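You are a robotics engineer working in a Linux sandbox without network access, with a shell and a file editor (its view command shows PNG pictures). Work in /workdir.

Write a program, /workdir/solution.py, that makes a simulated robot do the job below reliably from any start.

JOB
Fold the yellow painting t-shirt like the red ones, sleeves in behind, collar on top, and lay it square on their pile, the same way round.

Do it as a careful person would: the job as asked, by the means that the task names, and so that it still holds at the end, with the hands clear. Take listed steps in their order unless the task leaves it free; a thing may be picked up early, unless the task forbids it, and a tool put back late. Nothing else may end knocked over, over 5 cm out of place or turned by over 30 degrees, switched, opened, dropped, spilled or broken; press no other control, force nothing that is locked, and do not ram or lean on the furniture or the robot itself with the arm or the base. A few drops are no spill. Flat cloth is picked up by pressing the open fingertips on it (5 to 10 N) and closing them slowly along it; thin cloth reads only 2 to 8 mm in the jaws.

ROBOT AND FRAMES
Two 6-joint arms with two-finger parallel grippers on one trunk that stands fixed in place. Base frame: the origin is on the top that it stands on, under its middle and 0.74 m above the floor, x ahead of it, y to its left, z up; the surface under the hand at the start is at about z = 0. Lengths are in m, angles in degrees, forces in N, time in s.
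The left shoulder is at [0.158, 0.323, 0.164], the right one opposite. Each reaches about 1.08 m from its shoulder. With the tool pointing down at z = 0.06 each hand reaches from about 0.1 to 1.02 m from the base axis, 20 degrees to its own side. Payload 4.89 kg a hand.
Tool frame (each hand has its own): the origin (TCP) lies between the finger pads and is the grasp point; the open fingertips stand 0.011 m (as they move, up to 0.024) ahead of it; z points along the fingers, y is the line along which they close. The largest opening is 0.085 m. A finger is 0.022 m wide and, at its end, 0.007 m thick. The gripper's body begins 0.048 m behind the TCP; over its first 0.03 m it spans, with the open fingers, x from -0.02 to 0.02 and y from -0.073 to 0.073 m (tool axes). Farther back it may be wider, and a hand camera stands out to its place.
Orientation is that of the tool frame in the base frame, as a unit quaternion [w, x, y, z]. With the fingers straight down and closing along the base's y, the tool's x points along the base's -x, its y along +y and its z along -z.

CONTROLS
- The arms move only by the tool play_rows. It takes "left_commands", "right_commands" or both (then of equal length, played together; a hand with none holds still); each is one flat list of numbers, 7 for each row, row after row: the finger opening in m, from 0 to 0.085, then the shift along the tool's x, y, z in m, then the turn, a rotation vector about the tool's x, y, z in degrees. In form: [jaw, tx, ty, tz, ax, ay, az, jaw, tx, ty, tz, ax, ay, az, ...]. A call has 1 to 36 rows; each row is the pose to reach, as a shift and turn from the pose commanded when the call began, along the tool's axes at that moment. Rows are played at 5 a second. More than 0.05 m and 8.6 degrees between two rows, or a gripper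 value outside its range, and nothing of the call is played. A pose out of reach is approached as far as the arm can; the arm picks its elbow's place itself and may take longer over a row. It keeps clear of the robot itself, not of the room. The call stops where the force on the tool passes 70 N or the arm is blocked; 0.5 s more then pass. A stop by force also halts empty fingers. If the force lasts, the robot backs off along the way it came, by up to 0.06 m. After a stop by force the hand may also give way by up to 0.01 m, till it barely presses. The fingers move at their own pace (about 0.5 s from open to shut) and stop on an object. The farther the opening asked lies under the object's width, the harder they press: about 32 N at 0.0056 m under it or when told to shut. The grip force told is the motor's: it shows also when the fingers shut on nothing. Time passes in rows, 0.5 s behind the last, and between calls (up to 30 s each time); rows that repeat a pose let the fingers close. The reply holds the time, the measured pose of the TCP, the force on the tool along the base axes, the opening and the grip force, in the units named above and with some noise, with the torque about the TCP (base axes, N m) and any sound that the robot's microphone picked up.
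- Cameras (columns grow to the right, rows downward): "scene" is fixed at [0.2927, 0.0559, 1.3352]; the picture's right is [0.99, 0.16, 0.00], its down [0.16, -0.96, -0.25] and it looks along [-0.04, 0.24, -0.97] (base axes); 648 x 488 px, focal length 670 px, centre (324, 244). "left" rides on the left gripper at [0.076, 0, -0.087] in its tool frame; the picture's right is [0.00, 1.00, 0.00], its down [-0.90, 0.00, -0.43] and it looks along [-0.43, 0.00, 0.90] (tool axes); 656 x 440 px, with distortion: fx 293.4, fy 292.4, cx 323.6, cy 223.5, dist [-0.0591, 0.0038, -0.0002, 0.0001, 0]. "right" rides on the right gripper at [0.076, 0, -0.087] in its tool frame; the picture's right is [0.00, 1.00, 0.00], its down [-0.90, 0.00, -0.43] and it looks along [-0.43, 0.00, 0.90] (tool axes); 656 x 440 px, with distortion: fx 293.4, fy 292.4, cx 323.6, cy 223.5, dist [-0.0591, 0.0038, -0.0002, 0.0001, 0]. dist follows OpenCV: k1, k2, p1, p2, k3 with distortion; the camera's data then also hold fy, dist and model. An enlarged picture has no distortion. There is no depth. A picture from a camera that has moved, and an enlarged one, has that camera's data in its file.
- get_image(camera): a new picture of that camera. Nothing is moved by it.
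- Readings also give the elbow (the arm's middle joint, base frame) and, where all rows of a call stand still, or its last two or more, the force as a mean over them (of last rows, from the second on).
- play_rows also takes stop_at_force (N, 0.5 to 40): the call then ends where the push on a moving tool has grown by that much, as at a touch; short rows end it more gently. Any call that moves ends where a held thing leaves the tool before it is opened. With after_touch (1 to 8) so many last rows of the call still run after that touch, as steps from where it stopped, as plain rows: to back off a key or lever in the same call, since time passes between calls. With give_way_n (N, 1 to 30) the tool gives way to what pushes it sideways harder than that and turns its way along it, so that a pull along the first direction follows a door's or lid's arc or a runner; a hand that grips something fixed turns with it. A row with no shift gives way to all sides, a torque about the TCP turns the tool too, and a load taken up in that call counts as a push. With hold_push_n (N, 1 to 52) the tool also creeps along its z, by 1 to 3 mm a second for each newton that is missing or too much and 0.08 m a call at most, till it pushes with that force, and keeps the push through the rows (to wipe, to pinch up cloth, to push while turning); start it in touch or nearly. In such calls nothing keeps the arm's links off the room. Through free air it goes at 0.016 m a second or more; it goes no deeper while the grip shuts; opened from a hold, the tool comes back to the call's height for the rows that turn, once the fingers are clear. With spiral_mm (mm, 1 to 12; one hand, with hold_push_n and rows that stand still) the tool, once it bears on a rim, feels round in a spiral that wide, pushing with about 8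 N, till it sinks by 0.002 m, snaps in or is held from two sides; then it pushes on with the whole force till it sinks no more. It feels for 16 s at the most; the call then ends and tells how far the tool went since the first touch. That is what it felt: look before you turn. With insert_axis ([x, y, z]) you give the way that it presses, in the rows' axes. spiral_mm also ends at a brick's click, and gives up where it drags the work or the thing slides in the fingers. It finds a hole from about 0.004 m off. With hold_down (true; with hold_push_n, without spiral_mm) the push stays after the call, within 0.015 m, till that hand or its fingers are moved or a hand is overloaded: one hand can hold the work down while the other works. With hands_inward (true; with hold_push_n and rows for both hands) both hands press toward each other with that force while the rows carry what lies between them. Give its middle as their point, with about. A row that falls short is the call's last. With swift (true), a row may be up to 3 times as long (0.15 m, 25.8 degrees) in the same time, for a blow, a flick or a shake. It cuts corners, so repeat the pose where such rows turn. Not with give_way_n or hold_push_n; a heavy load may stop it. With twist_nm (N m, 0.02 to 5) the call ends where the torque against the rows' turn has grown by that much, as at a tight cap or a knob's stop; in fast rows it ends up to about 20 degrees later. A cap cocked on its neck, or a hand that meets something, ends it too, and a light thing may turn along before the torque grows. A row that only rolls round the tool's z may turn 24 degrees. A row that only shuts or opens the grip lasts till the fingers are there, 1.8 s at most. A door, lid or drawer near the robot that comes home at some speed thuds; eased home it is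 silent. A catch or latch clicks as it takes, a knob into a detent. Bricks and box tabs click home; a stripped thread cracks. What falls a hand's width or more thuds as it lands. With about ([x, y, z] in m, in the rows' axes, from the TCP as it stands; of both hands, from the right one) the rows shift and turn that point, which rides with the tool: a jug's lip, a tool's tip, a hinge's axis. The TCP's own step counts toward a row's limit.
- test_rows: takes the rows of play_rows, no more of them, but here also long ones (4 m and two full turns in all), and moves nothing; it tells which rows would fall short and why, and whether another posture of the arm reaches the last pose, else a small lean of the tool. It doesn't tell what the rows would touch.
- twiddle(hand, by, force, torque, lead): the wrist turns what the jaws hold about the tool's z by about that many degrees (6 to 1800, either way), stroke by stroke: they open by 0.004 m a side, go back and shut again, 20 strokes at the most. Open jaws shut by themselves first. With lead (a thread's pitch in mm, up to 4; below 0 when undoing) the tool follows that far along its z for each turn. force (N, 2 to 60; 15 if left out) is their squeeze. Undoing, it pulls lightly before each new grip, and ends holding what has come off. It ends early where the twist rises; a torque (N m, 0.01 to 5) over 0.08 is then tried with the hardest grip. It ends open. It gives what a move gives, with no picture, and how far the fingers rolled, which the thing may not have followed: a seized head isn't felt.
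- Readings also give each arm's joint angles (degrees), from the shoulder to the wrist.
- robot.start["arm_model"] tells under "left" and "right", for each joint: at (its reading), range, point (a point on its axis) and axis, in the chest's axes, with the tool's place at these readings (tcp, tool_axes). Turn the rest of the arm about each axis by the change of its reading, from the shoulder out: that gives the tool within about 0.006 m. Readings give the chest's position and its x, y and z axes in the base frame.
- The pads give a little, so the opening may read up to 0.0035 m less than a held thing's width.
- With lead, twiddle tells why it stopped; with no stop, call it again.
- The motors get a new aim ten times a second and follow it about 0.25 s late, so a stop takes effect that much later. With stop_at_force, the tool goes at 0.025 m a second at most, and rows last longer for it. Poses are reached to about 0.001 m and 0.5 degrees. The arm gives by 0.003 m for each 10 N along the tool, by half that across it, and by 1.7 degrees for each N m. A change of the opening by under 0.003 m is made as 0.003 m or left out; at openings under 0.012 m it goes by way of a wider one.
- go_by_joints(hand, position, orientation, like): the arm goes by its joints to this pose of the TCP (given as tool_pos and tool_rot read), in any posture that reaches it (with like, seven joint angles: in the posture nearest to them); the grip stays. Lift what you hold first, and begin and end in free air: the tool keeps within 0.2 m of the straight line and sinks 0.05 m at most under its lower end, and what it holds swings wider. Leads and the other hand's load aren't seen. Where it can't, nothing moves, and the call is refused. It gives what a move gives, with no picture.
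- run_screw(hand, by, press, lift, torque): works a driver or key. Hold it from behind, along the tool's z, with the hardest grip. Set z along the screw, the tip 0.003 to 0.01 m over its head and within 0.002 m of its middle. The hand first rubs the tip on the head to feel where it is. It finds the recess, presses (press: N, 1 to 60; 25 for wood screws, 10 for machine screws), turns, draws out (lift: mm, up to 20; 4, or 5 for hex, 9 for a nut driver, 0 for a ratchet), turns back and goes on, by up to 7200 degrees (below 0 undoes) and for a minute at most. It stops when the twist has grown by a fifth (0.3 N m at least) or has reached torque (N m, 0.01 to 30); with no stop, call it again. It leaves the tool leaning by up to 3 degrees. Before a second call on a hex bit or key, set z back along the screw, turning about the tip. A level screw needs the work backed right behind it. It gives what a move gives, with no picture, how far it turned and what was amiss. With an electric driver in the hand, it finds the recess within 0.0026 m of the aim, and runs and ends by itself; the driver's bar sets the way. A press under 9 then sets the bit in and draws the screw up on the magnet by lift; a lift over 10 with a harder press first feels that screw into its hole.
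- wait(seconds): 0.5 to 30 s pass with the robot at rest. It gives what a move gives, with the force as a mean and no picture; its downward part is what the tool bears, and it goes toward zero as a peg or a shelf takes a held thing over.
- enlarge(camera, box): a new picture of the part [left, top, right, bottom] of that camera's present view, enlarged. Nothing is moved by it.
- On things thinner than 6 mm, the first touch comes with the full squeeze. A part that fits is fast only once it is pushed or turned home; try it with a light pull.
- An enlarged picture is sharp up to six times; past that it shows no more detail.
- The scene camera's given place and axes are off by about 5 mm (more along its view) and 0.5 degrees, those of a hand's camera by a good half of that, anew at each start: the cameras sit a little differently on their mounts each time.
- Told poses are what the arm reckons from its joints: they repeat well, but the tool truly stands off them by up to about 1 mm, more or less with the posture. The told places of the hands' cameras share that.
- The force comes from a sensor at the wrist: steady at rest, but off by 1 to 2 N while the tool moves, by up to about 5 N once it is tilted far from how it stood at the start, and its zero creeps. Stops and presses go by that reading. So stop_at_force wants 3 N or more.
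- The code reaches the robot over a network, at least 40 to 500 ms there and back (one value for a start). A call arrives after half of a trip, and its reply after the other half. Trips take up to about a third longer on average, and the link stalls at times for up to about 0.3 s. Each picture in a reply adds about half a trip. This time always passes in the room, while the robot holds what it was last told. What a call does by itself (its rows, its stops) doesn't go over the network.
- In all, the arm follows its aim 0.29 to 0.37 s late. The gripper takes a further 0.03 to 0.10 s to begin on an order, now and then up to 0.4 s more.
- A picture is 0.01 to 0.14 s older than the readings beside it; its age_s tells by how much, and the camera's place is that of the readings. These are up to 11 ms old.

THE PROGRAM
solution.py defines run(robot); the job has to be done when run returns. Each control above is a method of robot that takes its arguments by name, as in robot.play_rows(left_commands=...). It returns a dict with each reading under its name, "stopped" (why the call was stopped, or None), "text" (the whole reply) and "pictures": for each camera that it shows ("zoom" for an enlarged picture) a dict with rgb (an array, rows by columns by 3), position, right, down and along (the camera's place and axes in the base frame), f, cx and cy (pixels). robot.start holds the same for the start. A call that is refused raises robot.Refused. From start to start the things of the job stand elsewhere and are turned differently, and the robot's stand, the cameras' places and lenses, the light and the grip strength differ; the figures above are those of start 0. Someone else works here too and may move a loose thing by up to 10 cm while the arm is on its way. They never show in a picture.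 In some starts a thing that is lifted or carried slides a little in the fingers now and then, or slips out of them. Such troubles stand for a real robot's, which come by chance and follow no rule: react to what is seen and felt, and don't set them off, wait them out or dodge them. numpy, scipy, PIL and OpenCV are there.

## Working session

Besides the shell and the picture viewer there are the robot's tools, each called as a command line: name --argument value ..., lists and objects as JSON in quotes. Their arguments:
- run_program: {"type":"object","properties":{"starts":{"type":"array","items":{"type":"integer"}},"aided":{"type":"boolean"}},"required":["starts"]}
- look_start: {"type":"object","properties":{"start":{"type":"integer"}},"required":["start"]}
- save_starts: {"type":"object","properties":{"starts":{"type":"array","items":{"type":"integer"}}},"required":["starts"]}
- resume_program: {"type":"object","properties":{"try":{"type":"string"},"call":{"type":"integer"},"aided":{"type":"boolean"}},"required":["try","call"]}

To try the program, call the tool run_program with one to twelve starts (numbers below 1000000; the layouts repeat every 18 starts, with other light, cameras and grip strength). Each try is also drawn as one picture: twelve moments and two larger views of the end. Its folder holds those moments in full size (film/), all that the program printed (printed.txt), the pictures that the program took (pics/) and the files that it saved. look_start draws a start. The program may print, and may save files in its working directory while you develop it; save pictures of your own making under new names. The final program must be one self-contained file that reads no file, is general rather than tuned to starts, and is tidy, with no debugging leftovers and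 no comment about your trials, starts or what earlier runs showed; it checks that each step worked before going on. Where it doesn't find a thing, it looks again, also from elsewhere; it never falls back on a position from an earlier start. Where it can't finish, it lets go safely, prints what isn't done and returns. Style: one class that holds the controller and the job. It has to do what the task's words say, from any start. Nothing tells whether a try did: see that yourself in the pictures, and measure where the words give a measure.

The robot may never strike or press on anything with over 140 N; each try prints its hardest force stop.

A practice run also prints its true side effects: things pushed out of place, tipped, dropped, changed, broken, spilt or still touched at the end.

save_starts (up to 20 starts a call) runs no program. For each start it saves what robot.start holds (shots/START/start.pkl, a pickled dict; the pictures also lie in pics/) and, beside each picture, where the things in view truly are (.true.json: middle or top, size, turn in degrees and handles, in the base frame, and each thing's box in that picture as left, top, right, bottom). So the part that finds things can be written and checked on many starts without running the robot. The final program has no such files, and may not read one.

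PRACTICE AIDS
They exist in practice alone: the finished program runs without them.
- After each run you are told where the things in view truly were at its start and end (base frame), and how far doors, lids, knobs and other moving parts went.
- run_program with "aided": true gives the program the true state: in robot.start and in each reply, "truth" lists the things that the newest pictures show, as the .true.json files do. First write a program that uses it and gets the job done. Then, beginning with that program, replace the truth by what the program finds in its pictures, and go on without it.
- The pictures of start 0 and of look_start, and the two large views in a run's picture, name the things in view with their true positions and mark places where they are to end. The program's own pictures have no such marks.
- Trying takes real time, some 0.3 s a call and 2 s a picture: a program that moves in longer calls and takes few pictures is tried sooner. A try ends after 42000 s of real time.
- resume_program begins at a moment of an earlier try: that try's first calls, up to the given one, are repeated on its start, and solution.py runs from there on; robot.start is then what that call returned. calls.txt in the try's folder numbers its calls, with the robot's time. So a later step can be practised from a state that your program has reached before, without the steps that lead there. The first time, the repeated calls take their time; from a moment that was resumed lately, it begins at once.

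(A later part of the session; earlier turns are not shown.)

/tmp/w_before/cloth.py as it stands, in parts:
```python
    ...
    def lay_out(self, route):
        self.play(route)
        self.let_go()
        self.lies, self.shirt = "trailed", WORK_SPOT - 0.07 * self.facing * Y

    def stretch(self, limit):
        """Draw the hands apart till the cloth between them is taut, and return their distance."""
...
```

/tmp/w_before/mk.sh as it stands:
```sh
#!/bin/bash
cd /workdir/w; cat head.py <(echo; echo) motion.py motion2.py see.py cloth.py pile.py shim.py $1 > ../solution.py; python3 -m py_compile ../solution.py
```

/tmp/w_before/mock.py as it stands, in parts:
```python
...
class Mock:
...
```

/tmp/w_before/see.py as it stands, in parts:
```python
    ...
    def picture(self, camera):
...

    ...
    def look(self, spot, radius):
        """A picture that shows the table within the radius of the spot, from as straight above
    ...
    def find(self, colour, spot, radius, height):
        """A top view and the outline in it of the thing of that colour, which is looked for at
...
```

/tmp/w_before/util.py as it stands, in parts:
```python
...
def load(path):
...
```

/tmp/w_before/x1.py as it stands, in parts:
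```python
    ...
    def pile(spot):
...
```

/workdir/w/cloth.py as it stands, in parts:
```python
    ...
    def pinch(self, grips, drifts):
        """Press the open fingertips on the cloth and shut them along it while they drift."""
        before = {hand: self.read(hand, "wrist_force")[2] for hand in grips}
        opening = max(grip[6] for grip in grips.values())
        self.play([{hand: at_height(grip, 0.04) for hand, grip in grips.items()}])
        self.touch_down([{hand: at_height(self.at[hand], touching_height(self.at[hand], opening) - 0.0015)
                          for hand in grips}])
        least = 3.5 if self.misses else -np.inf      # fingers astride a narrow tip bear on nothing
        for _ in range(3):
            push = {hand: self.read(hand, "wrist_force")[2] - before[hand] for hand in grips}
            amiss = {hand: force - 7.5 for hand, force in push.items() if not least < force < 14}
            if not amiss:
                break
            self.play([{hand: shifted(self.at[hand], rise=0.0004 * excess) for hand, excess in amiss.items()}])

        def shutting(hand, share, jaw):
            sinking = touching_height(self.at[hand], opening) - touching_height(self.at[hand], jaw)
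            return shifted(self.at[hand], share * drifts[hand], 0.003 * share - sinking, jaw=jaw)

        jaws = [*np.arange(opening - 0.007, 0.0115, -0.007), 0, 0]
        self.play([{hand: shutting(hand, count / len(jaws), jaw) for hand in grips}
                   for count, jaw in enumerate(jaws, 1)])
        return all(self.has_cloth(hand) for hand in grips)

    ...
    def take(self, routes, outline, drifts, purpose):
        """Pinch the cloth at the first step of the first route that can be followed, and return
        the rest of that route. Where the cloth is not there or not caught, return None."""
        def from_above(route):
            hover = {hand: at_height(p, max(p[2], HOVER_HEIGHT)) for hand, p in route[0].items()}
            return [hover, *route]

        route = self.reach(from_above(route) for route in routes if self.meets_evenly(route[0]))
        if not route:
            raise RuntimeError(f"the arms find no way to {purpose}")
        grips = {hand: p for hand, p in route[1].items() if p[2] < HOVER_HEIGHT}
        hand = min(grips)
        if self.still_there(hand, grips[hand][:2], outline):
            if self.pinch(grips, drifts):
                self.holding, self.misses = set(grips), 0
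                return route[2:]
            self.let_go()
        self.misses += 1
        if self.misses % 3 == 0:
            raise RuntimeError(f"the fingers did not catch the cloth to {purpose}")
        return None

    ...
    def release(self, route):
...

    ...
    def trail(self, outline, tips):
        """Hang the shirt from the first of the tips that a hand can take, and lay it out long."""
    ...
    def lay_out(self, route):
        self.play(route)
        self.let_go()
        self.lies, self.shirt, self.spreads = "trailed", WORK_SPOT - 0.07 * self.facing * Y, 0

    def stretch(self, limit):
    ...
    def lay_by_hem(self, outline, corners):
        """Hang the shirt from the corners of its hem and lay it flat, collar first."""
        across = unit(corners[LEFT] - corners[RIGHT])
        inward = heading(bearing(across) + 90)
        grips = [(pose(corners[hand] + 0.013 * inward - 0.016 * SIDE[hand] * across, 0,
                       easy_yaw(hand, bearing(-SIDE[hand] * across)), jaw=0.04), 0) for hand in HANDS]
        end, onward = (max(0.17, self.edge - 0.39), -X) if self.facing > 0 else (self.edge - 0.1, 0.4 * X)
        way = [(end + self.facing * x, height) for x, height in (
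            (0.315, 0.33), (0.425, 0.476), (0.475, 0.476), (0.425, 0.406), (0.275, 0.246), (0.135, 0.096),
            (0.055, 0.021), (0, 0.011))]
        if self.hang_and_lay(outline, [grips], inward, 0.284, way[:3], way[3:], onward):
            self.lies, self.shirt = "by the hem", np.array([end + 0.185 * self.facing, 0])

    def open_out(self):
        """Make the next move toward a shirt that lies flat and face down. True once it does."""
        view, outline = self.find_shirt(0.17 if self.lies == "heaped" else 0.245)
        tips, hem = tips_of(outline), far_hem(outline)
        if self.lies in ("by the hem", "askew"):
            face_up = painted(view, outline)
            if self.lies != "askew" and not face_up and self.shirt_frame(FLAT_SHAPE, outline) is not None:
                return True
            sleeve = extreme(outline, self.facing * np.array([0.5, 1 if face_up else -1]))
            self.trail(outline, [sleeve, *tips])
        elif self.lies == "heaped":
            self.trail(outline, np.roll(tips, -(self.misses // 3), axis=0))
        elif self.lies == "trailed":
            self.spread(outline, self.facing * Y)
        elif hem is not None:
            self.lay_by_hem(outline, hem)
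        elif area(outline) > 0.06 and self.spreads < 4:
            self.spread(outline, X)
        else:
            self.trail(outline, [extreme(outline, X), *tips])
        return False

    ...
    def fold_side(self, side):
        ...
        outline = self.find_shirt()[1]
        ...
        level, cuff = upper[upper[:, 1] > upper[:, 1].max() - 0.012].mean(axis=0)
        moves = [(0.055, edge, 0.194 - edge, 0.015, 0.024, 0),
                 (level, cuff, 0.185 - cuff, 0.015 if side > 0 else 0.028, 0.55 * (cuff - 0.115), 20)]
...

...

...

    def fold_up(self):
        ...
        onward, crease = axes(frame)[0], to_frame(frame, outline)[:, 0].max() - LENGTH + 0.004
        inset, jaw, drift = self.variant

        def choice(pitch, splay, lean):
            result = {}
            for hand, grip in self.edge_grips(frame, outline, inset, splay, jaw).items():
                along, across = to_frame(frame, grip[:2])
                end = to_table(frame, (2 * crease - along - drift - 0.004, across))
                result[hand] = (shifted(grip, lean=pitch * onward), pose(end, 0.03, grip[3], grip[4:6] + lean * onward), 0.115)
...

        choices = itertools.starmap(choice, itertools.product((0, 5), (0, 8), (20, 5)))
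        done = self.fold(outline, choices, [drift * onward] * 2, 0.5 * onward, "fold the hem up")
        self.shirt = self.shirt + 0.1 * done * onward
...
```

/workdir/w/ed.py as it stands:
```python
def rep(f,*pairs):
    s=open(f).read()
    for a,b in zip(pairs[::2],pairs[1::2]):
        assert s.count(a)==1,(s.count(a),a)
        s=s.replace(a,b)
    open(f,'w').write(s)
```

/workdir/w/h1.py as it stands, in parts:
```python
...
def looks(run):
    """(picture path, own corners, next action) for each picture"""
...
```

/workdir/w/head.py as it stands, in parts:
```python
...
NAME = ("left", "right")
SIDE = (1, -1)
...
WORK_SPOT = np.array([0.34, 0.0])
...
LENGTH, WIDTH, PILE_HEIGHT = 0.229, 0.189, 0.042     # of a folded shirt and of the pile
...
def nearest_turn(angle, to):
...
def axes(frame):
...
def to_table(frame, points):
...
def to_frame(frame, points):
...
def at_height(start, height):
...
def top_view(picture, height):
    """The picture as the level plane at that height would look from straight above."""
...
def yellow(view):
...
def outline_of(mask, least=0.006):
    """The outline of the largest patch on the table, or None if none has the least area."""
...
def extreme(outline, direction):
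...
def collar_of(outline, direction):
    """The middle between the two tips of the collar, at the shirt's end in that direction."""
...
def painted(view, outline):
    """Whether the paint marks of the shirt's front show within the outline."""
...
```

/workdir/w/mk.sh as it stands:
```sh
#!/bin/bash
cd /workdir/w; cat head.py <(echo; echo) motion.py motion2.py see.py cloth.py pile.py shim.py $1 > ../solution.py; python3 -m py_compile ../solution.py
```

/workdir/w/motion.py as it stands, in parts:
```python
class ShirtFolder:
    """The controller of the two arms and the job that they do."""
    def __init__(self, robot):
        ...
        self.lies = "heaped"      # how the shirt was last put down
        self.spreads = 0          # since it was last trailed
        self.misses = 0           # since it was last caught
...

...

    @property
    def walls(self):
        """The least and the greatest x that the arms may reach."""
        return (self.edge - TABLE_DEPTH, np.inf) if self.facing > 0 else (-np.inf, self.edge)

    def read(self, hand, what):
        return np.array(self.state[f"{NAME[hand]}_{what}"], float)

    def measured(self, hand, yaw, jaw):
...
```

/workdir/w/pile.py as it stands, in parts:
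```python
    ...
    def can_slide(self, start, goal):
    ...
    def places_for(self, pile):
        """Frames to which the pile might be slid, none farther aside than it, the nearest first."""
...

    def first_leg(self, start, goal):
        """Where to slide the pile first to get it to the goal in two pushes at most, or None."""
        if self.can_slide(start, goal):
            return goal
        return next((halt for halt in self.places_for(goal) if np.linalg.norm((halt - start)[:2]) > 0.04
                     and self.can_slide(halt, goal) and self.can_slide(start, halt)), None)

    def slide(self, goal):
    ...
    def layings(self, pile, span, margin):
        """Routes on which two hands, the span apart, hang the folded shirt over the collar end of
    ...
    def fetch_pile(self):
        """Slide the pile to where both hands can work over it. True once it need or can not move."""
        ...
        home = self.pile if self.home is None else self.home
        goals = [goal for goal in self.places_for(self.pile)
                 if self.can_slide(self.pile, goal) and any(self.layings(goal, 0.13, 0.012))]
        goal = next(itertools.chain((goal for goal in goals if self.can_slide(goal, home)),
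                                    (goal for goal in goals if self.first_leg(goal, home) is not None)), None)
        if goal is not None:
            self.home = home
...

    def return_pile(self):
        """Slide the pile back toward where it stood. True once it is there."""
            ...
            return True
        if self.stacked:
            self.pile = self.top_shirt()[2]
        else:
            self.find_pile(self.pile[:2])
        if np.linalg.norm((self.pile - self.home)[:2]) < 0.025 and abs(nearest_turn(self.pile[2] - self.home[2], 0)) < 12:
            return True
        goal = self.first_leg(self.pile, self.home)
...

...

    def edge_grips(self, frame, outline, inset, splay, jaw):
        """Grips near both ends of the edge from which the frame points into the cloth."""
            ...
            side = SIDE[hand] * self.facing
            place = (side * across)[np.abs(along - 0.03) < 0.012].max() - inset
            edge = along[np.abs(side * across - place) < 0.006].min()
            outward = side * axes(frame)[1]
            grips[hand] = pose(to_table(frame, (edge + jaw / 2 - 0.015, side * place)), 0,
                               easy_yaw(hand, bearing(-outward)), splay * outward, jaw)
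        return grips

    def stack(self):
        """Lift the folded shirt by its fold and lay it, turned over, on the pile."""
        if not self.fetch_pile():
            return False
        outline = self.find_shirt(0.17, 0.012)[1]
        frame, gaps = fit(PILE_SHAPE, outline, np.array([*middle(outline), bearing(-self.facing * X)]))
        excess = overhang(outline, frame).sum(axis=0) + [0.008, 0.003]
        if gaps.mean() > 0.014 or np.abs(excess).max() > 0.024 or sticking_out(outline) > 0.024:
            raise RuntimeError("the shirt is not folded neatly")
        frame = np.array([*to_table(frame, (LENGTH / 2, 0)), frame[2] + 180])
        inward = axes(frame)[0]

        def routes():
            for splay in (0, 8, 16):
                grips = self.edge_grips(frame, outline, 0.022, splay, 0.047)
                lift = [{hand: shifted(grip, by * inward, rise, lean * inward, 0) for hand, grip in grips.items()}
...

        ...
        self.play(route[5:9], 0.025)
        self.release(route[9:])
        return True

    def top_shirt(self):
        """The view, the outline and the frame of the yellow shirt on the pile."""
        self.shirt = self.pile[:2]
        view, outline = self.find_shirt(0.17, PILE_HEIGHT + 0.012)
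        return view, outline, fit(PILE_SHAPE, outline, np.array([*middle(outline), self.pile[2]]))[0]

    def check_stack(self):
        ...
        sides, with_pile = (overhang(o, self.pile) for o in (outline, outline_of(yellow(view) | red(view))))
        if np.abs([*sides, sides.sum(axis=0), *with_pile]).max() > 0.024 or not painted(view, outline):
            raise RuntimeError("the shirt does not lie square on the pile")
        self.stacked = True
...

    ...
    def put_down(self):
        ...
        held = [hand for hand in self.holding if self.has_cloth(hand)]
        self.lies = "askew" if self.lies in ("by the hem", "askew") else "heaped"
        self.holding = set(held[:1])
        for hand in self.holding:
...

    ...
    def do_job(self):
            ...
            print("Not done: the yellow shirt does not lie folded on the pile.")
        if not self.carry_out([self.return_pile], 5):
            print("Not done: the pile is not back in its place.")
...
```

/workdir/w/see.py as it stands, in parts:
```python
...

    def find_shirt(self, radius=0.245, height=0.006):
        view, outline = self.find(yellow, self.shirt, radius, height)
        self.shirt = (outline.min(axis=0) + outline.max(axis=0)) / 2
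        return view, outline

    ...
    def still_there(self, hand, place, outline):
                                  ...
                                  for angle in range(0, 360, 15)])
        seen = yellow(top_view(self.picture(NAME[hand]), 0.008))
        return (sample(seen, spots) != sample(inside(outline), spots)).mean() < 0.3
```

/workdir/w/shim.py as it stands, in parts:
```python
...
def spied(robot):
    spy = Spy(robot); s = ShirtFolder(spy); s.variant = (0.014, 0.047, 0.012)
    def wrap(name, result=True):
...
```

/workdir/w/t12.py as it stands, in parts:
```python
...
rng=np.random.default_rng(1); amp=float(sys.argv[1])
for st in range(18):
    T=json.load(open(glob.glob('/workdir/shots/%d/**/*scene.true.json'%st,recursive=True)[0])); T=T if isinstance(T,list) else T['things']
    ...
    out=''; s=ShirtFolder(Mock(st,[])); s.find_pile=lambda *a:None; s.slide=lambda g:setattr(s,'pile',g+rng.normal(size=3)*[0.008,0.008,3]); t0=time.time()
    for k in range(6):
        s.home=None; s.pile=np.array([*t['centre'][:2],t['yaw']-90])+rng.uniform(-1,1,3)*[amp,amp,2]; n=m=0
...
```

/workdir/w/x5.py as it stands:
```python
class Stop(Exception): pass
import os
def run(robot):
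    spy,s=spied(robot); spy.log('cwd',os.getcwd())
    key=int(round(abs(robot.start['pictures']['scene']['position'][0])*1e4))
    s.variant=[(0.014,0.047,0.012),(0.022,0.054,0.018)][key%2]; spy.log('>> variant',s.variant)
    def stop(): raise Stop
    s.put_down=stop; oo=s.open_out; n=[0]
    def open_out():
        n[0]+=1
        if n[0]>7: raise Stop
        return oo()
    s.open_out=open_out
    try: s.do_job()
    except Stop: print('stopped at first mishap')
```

```bash
cd /workdir/w; python3 - <<'E'
from ed import rep
rep('cloth.py','(self.edge - 0.1, 0.4 * X)','(self.edge - 0.1, 0 * X)','0.194 - edge','0.188 - edge',
'''        inset, jaw, drift = self.variant
''','','self.edge_grips(frame, outline, inset, splay, jaw)','self.edge_grips(frame, outline, splay)','2 * crease - along - drift - 0.004','2 * crease - along - 0.02','[drift * onward] * 2','[0.016 * onward] * 2',
'''        view, outline = self.find_shirt(0.17 if self.lies == "heaped" else 0.245)
''','''        if self.lies in ("on the pile", "trailed") and not self.return_pile():
            return False
        view, outline = self.find_shirt(0.17 if self.lies in ("heaped", "on the pile") else 0.245)
''','''        elif self.lies == "trailed":
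''','''        elif self.lies == "on the pile":
            self.trail(outline, [to_table(self.pile, (-0.06, 0.055 * side)) for side in SIDE])
        elif self.lies == "trailed":
''')
rep('see.py','''    def find_shirt(self, radius=0.245, height=0.006):
        view, outline = self.find(yellow, self.shirt, radius, height)
''','''    @property
    def level(self):
        """The height of what the shirt lies on."""
        return PILE_HEIGHT if self.lies == "on the pile" else 0.0

    def find_shirt(self, radius=0.245, thickness=0.006):
        view, outline = self.find(yellow, self.shirt, radius, self.level + thickness)
''','self.picture(NAME[hand]), 0.008))','self.picture(NAME[hand]), 1.3 * self.level + 0.008))','at_height(grip, 0.04)','at_height(grip, self.level + 0.04)')
rep('pile.py','def edge_grips(self, frame, outline, inset, splay, jaw):','def edge_grips(self, frame, outline, splay):','.max() - inset','.max() - 0.02','edge + jaw / 2 - 0.015','edge + 0.0085','splay * outward, jaw)','splay * outward, 0.047)','self.edge_grips(frame, outline, 0.022, splay, 0.047)','self.edge_grips(frame, outline, splay)',
'''        if not self.fetch_pile():
            return False
        outline = self.find_shirt(0.17, 0.012)[1]
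''','''        outline = self.find_shirt(0.17, 0.012)[1]
''','''            raise RuntimeError("the shirt is not folded neatly")
''','''            raise RuntimeError("the shirt is not folded neatly")
        if not any(self.fetch_pile() for _ in range(3)):
            return False
''','''        self.release(route[9:])
''','''        self.release(route[9:])
        self.lies = "on the pile"
''','self.find_shirt(0.17, PILE_HEIGHT + 0.012)','self.find_shirt(0.17, 0.012)','''        if self.stacked:
            self.pile = self.top_shirt()[2]''','''        if self.lies == "on the pile":
            self.pile = self.top_shirt()[2]''',
'''        self.lies = "askew" if self.lies in ("by the hem", "askew") else "heaped"
''','''        self.lies = {"trailed": "heaped", "spread": "heaped", "by the hem": "askew"}.get(self.lies, self.lies)
''',
'''    def first_leg(self, start, goal):
        """Where to slide the pile first to get it to the goal in two pushes at most, or None."""
        if self.can_slide(start, goal):
            return goal
        return next((halt for halt in self.places_for(goal) if np.linalg.norm((halt - start)[:2]) > 0.04
                     and self.can_slide(halt, goal) and self.can_slide(start, halt)), None)
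''','''    def first_leg(self, start, home):
        """Where to slide the pile first to get it about home in two pushes at most, or None."""
        goals = [home + (x, 0, turn) for x in (0, 0.018, -0.018) for turn in (0, 8, -8)]
        direct = (goal for goal in goals if self.can_slide(start, goal))
        halts = (halt for halt in self.places_for(home) if np.linalg.norm((halt - start)[:2]) > 0.04
                 and self.can_slide(start, halt) and any(self.can_slide(halt, goal) for goal in goals))
        return next(itertools.chain(direct, halts), None)
''','''        if np.linalg.norm((self.pile - self.home)[:2]) < 0.025 and abs(nearest_turn(self.pile[2] - self.home[2], 0)) < 12:
''','''        x, y, turn = self.pile - self.home
        if np.hypot(x, y) < 0.03 and abs(nearest_turn(turn, 0)) < 16:
''')
rep('see.py','''                self.holding, self.misses = set(grips), 0
''','''                self.holding, self.misses = set(grips), 0
                self.lies = "heaped" if self.level else self.lies
''')
E
sed -i '/variant/d; /key=int/d' x5.py; sed -i 's/; s.variant = (0.014, 0.047, 0.012)//' shim.py; ./mk.sh x5.py; sed -i 's/for st in range(18):/for st in map(int,sys.argv[2:]):/; s/range(6):/range(10):/' t12.py; (python3 t12.py 0.006 3 7 0 5 > /tmp/a.txt &  python3 t12.py 0.006 11 13 15 6; wait; cat /tmp/a.txt)
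```

```text
11 [0.239, -0.676] -152.0  1/1 1/1 1/2 1/1 1/1 1/1 1/2 1/1 1/X0.40 1!1 24.0s
13 [0.294, 0.497] 18.0  1/1 0/0 1/3 0/0 1/1 0/0 0/0 1/2 1/1 1/1 2.8s
15 [0.369, 0.607] 33.0  1/1 1/1 1/2 1/1 1/1 1/1 1/2 1/1 1/1 1/1 3.2s
6 [0.297, 0.518] 21.0  0/0 0/0 0/0 0/0 0/0 0/0 0/0 0/0 1/1 0/0 0.9s
3 [0.269, -0.588] -178.0  1/2 1/2 1/2 1/2 1/2 2/X0.09 1/2 1/2 1/2 1/2 21.2s
7 [0.255, -0.633] -157.0  1/1 1/2 1/1 1/2 1/2 1/1 1!2 1/1 1/1 1/2 20.9s
0 [0.31, 0.433] -5.0  1/1 0/0 1/1 0/0 0/0 0/0 1/2 1/3 0/0 0/0 1.0s
5 [0.292, 0.461] 3.0  1/1 1/1 1/1 1/1 1/1 1/1 1/1 1/1 1/1 1/1 2.8sTraceback (most recent call last):
  File "<stdin>", line 14, in <module>
  File "/workdir/w/ed.py", line 4, in rep
    assert s.count(a)==1,(s.count(a),a)
           ^^^^^^^^^^^^^
AssertionError: (0, 'at_height(grip, 0.04)')
```

```bash
cd /workdir/w; python3 - <<'E'
from ed import rep
rep('see.py','''    def find_shirt(self, radius=0.245, height=0.006):
        view, outline = self.find(yellow, self.shirt, radius, height)
''','''    @property
    def level(self):
        """The height of what the shirt lies on."""
        return PILE_HEIGHT if self.lies == "on the pile" else 0.0

    def find_shirt(self, radius=0.245, thickness=0.006):
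        view, outline = self.find(yellow, self.shirt, radius, self.level + thickness)
''','self.picture(NAME[hand]), 0.008))','self.picture(NAME[hand]), self.level + 0.008))')
rep('cloth.py','at_height(grip, 0.04)','at_height(grip, self.level + 0.04)','''                self.holding, self.misses = set(grips), 0
''','''                self.holding, self.misses = set(grips), 0
                self.lies = "heaped" if self.level else self.lies
''')
rep('pile.py','def edge_grips(self, frame, outline, inset, splay, jaw):','def edge_grips(self, frame, outline, splay):','.max() - inset','.max() - 0.02','edge + jaw / 2 - 0.015','edge + 0.0085','splay * outward, jaw)','splay * outward, 0.047)','self.edge_grips(frame, outline, 0.022, splay, 0.047)','self.edge_grips(frame, outline, splay)',
'''        if not self.fetch_pile():
            return False
        outline = self.find_shirt(0.17, 0.012)[1]
''','''        outline = self.find_shirt(0.17, 0.012)[1]
''','''            raise RuntimeError("the shirt is not folded neatly")
''','''            raise RuntimeError("the shirt is not folded neatly")
        if not any(self.fetch_pile() for _ in range(3)):
            return False
''','''        self.release(route[9:])
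''','''        self.release(route[9:])
        self.lies = "on the pile"
''','self.find_shirt(0.17, PILE_HEIGHT + 0.012)','self.find_shirt(0.17, 0.012)','''        if self.stacked:
            self.pile = self.top_shirt()[2]''','''        if self.lies == "on the pile":
            self.pile = self.top_shirt()[2]''',
'''        self.lies = "askew" if self.lies in ("by the hem", "askew") else "heaped"
''','''        self.lies = {"trailed": "heaped", "spread": "heaped", "by the hem": "askew"}.get(self.lies, self.lies)
''',
'''    def first_leg(self, start, goal):
        """Where to slide the pile first to get it to the goal in two pushes at most, or None."""
        if self.can_slide(start, goal):
            return goal
        return next((halt for halt in self.places_for(goal) if np.linalg.norm((halt - start)[:2]) > 0.04
                     and self.can_slide(halt, goal) and self.can_slide(start, halt)), None)
''','''    def first_leg(self, start, home):
        """Where to slide the pile first to get it about home in two pushes at most, or None."""
        goals = [home + (x, 0, turn) for x in (0, 0.018, -0.018) for turn in (0, 8, -8)]
        direct = (goal for goal in goals if self.can_slide(start, goal))
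        halts = (halt for halt in self.places_for(home) if np.linalg.norm((halt - start)[:2]) > 0.04
                 and self.can_slide(start, halt) and any(self.can_slide(halt, goal) for goal in goals))
        return next(itertools.chain(direct, halts), None)
''','''        if np.linalg.norm((self.pile - self.home)[:2]) < 0.025 and abs(nearest_turn(self.pile[2] - self.home[2], 0)) < 12:
''','''        x, y, turn = self.pile - self.home
        if np.hypot(x, y) < 0.03 and abs(nearest_turn(turn, 0)) < 16:
''')
E
./mk.sh x5.py; for s in 144 147 149 150 151 155; do echo $s $(grep -E "find_pile|red1" /workdir/runs/032_start$s/log.txt | cut -c18- | tr -s ' ' | tr '\n' ' '); done; cat > t13.py <<'E'
from h1 import *
from mock import Mock
st=int(sys.argv[1]); p=np.array(eval(sys.argv[2])); s=ShirtFolder(Mock(st,[])); print(st,s.edge)
for g in s.places_for(p):
    if s.can_slide(p,g):
        m=[m for m in (0,0.005,0.012,0.02,0.028) if any(s.layings(g,0.13,m))]
        if m: print(g.round(2).tolist(),m[-1],'B' if s.can_slide(g,p) else '',end=' | ')
print()
E
python3 t13.py 3 "[0.269,-0.588,182]" > /tmp/a.txt & python3 t13.py 7 "[0.255,-0.633,203]"; python3 t13.py 11 "[0.239,-0.676,208]"; wait; cat /tmp/a.txt
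```

```text
144 red1 [0.31, 0.433, 0.031] -5.0 << find_pile [ 0.307 0.429 355.769] << find_pile [ 0.307 0.43 356.318] red1 [0.323, 0.392, 0.031] -1.0 << find_pile [ 0.32 0.389 359.067] red1 [0.31, 0.433, 0.031] -5.0
147 red1 [0.269, -0.588, 0.031] -178.0 << find_pile [ 0.265 -0.588 181.936] << find_pile [ 0.265 -0.588 181.098] red1 [0.369, -0.386, 0.031] -201.0 << find_pile [ 0.366 -0.388 159.469] red1 [0.355, -0.586, 0.031] -180.0 red1 [0.261, -0.583, 0.031] -176.0
149 red1 [0.292, 0.461, 0.031] 3.0 << find_pile [0.29 0.46 2.761] << find_pile [0.29 0.46 2.89] red1 [0.322, 0.383, 0.031] 6.0 << find_pile [0.319 0.382 6.298]
150 red1 [0.297, 0.518, 0.031] 21.0 << find_pile [ 0.292 0.517 21.149] << find_pile [ 0.292 0.516 21.637] red1 [0.326, 0.482, 0.031] 24.0 << find_pile [ 0.32 0.48 24.55]
151 red1 [0.255, -0.633, 0.031] -157.0 << find_pile [ 0.261 -0.63 203.133] << find_pile [ 0.262 -0.63 202.308] red1 [0.506, -0.355, 0.031] -138.0 << find_pile [ 0.512 -0.352 223.331] red1 [0.32, -0.627, 0.031] -156.0 red1 [0.378, -0.616, 0.031] -155.0 red1 [0.269, -0.641, 0.031] -148.0
155 red1 [0.239, -0.676, 0.031] -152.0 << find_pile [ 0.246 -0.677 208.139] << find_pile [ 0.246 -0.676 208.568] red1 [0.475, -0.366, 0.031] -141.0 << find_pile [ 0.481 -0.366 219.35 ] red1 [0.238, -0.67, 0.031] -147.0
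7 0.728
[0.5, -0.51, 203.0] 0.012  | [0.53, -0.55, 215.0] 0.005  | [0.5, -0.47, 215.0] 0  | [0.53, -0.51, 203.0] 0.02  | [0.53, -0.51, 215.0] 0  | [0.53, -0.47, 203.0] 0.028  | [0.5, -0.43, 215.0] 0.005  | [0.53, -0.47, 215.0] 0.005  | [0.53, -0.43, 215.0] 0.012  | [0.5, -0.39, 227.0] 0.005 B | [0.47, -0.35, 227.0] 0.005 B | [0.53, -0.39, 215.0] 0.02  | [0.53, -0.39, 227.0] 0.005  | [0.5, -0.35, 227.0] 0.012 B | [0.53, -0.35, 227.0] 0.012  | 
11 0.734
[0.5, -0.56, 196.0] 0.012  | [0.5, -0.52, 208.0] 0.005  | [0.5, -0.48, 208.0] 0.005  | [0.53, -0.52, 208.0] 0.012  | [0.5, -0.48, 220.0] 0  | [0.53, -0.52, 196.0] 0.028  | [0.53, -0.48, 208.0] 0.012  | [0.5, -0.44, 208.0] 0.012  | [0.53, -0.48, 220.0] 0.005  | [0.5, -0.44, 220.0] 0  | [0.47, -0.4, 220.0] 0 B | [0.53, -0.44, 208.0] 0.02  | [0.53, -0.44, 220.0] 0.005  | [0.5, -0.4, 220.0] 0.005  | [0.47, -0.36, 232.0] 0 B | [0.53, -0.4, 220.0] 0.012  | [0.5, -0.36, 220.0] 0.02 B | [0.5, -0.36, 232.0] 0.005 B | [0.53, -0.36, 220.0] 0.028  | [0.53, -0.32, 220.0] 0.028  | 
3 0.726
[0.35, -0.43, 158.0] 0.012  | [0.35, -0.39, 170.0] 0.005  | [0.35, -0.39, 158.0] 0.012  | [0.38, -0.39, 158.0] 0.028  | [0.35, -0.35, 182.0] 0  | [0.35, -0.35, 170.0] 0.02  | [0.38, -0.35, 170.0] 0.028  | [0.38, -0.35, 158.0] 0.028  | [0.35, -0.31, 182.0] 0.028  | [0.41, -0.35, 158.0] 0.028  | [0.35, -0.31, 170.0] 0.028  | [0.38, -0.31, 182.0] 0.028  | [0.38, -0.31, 170.0] 0.028  | [0.41, -0.31, 170.0] 0.028  | [0.41, -0.31, 158.0] 0.028  | [0.44, -0.35, 146.0] 0.028  | [0.44, -0.31, 158.0] 0.028  | [0.47, -0.35, 146.0] 0.028  | 
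```

```bash
cd /workdir/w; python3 - <<'E'
from ed import rep
rep('pile.py','''        goals = [goal for goal in self.places_for(self.pile)
                 if self.can_slide(self.pile, goal) and any(self.layings(goal, 0.13, 0.012))]
        goal = next(itertools.chain((goal for goal in goals if self.can_slide(goal, home)),
                                    (goal for goal in goals if self.first_leg(goal, home) is not None)), None)
''','''        goals = [goal for goal in self.places_for(self.pile) if self.can_slide(self.pile, goal)]
        goals = (goal for margin in (0.02, 0.01) for goal in goals if any(self.layings(goal, 0.13, margin)))
        goal = next((goal for goal in goals if self.first_leg(goal, home) is not None), None)
''','[self.return_pile], 5','[self.return_pile], 8')
E
./mk.sh x5.py; sed -i 's/n=m=0/n=m=0; G0=None/; s/ok=any/G0=s.pile.round(2); ok=any/; s/,out,/,out,G0,/' t12.py; (python3 t12.py 0.006 3 7 0 5 > /tmp/a.txt &  python3 t12.py 0.006 11 13 15 6; wait; cat /tmp/a.txt)
```

```text
Traceback (most recent call last):
  File "/workdir/w/t12.py", line 12, in <module>
    while not s.fetch_pile() and n<6: n+=1
              ~~~~~~~~~~~~^^
  File "/workdir/solution.py", line 1001, in fetch_pile
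    goal = next((goal for goal in goals if self.first_leg(goal, home) is not None), None)
  File "/workdir/solution.py", line 1001, in <genexpr>
    goal = next((goal for goal in goals if self.first_leg(goal, home) is not None), None)
                                  ^^^^^
  File "/workdir/solution.py", line 1000, in <genexpr>
    goals = (goal for margin in (0.02, 0.01) for goal in goals if any(self.layings(goal, 0.13, margin)))
                                                         ^^^^^
ValueError: generator already executing
Traceback (most recent call last):
  File "/workdir/w/t12.py", line 12, in <module>
    while not s.fetch_pile() and n<6: n+=1
              ~~~~~~~~~~~~^^
  File "/workdir/solution.py", line 1001, in fetch_pile
    goal = next((goal for goal in goals if self.first_leg(goal, home) is not None), None)
  File "/workdir/solution.py", line 1001, in <genexpr>
    goal = next((goal for goal in goals if self.first_leg(goal, home) is not None), None)
                                  ^^^^^
  File "/workdir/solution.py", line 1000, in <genexpr>
    goals = (goal for margin in (0.02, 0.01) for goal in goals if any(self.layings(goal, 0.13, margin)))
                                                         ^^^^^
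ValueError: generator already executing
```

```bash
cd /workdir/w; python3 - <<'E'
from ed import rep
rep('pile.py','goals = [goal for goal in self.places_for(self.pile) if','places = [goal for goal in self.places_for(self.pile) if','(0.02, 0.01) for goal in goals','(0.02, 0.01) for goal in places')
E
./mk.sh x5.py; (timeout 550 python3 t12.py 0.006 3 7 0 5 > /tmp/a.txt &  timeout 550 python3 t12.py 0.006 11 13 15 6; wait; cat /tmp/a.txt)
```

```text
11 [0.239, -0.676] -152.0  1/3 1/2 1/2 1/2 1/2 1/3 1/2 1/3 1/2 1/2 [   0.54   -0.5  -168.75] 52.0s
13 [0.294, 0.497] 18.0  1/1 1/1 0/0 0/0 0/0 1/1 1/1 1/1 0/0 0/0 [ 0.3   0.49 19.4 ] 1.4s
15 [0.369, 0.607] 33.0  1/1 1/1 1/1 1/1 1/1 1/1 1/1 1/1 1/1 1/2 [ 0.37  0.48 21.36] 1.4s
6 [0.297, 0.518] 21.0  0/0 0/0 0/0 1/1 0/0 0/0 0/0 0/0 1/1 0/0 [ 0.3   0.51 20.46] 0.9s
3 [0.269, -0.588] -178.0  1/2 1/2 1/2 1/2 1/2 1/2 1/2 1/2 1/2 1/2 [   0.38   -0.43 -201.15] 10.6s
7 [0.255, -0.633] -157.0  1/4 2/2 1/2 2/2 2/2 1/2 1/2 1/2 1/2 1/2 [   0.54   -0.52 -163.23] 35.6s
0 [0.31, 0.433] -5.0  1/1 1/1 0/0 1/1 0/0 1/1 1/1 0/0 1/1 0/0 [ 0.32  0.43 -5.54] 1.1s
5 [0.292, 0.461] 3.0  1/1 1/1 1/1 1/1 1/1 1/1 1/1 1/1 1/1 1/1 [0.34 0.37 4.29] 2.3s
```

```bash
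cd /workdir/w; python3 - <<'E'
from ed import rep
rep('pile.py','''        goals = (goal for margin in (0.02, 0.01) for goal in places if any(self.layings(goal, 0.13, margin)))
''','''        goals = [goal for margin in (0.02, 0.012) for goal in places if any(self.layings(goal, 0.13, margin))]
        goals.sort(key=lambda goal: not self.can_slide(goal, home))
''','''        if np.abs([*sides, sides.sum(axis=0), *with_pile]).max() > 0.024 or not painted(view, outline):
''','''        collar = to_frame(self.pile, collar_of(outline, -axes(self.pile)[0])) * Y
        if np.abs([*sides, sides.sum(axis=0), *with_pile, collar]).max() > 0.024 or not painted(view, outline):
''')
E
./mk.sh x5.py; (timeout 550 python3 t12.py 0.006 7 5 > /tmp/a.txt &  timeout 550 python3 t12.py 0.006 11 15; wait; cat /tmp/a.txt)
cat > t14.py <<'E'
# replay real looks through the planner on the mock
from h1 import *
from mock import Mock
class Got(Exception): pass
for run in sorted(sum((glob.glob('/workdir/runs/%s*'%r) for r in sys.argv[1:]),[])):
    st=int(run.split('start')[1]); out=[]
    for p,own,nxt in looks(run):
        m=re.match(r'>> (trail|spread|lay_by_hem) (.*)',nxt)
        if not m: continue
        s=ShirtFolder(Mock(st%18,[])); s.look(WORK_SPOT,0.245); v=top_view(load(p),0.006); o=outline_of(yellow(v)); s.find_shirt=lambda *a:(v,o); s.lies=m[2]; s.still_there=lambda *a:True
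        try: s.open_out(); out.append(s.lies)
        except RuntimeError as e: out.append('!!'+str(e))
    print(st,out)
E
python3 t14.py 032
```

```text
11 [0.239, -0.676] -152.0  1/1 1/1 1/1 1/1 1/2 1/1 1/1 1/1 1/1 1/1 [   0.49   -0.32 -137.36] 33.3s
15 [0.369, 0.607] 33.0  1/1 1/1 1/1 2/1 1/1 1/1 1/1 1/1 1/1 1/1 [ 0.39  0.49 21.25] 6.7s
7 [0.255, -0.633] -157.0  1/1 1/1 1/2 2/1 1/1 1/1 1/1 1/2 1/2 1/1 [   0.5    -0.35 -138.85] 29.1s
5 [0.292, 0.461] 3.0  1/1 1/1 1/1 1/1 1/1 1/1 1/1 1/1 1/1 1/1 [0.31 0.37 4.66] 4.2s
144 ['trailed', 'spread', 'spread', 'by the hem']
145 ['trailed', 'spread', 'spread', 'spread']
146 ['trailed', 'spread', 'spread', 'by the hem']
147 ['trailed', 'spread', 'spread', 'by the hem']
148 ['trailed', 'spread', 'spread', 'by the hem']
149 ['trailed', 'spread', 'spread', 'by the hem']
150 ['trailed', 'spread', 'spread', 'by the hem']
151 ['trailed', 'spread', 'spread', 'by the hem']
152 ['trailed', 'spread', 'spread', 'by the hem']
153 ['trailed', 'spread', 'trailed', 'trailed', 'spread', 'trailed', 'spread', 'spread']
154 ['trailed', 'spread', 'spread', 'by the hem']
155 ['trailed', 'spread', 'spread', 'by the hem']
```

```bash
cd /workdir/w; python3 - <<'E'
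from ed import rep
rep('cloth.py','''            self.trail(outline, [extreme(outline, X), *tips])''','''            self.trail(outline, [extreme(outline, -self.facing * Y if self.trails % 2 else X), *tips])''',
'''        self.lies, self.shirt, self.spreads = "trailed", WORK_SPOT - 0.07 * self.facing * Y, 0
''','''        self.lies, self.shirt = "trailed", WORK_SPOT - 0.07 * self.facing * Y
        self.trails, self.spreads = self.trails + 1, 0
''')
rep('motion.py','''        self.spreads = 0 ''','''        self.trails = 0
        self.spreads = 0 ''')
E
cat > x5.py <<'E'
class Stop(Exception): pass
import os
def run(robot):
    spy,s=spied(robot); st=int(os.getcwd().split('start')[1]); pd=s.put_down; cs=s.check_stack; oo=s.open_out; n=[0]
    def stop():
        if s.lies!='on the pile': raise Stop
        n[0]=max(n[0],4); return pd()
    def open_out():
        n[0]+=1
        if n[0]>7: raise Stop
        return oo()
    def check_stack():
        cs()
        if st in (156,160,167): s.stacked=False; raise RuntimeError('drill')
        return True
    s.open_out=open_out; s.put_down=stop; s.check_stack=check_stack
    try: s.do_job()
    except Stop: print('stopped at first mishap')
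E
./mk.sh x5.py; python3 t14.py 032_start153
```

```text
153 ['trailed', 'spread', 'trailed', 'trailed', 'spread', 'trailed', 'spread', 'spread']
```

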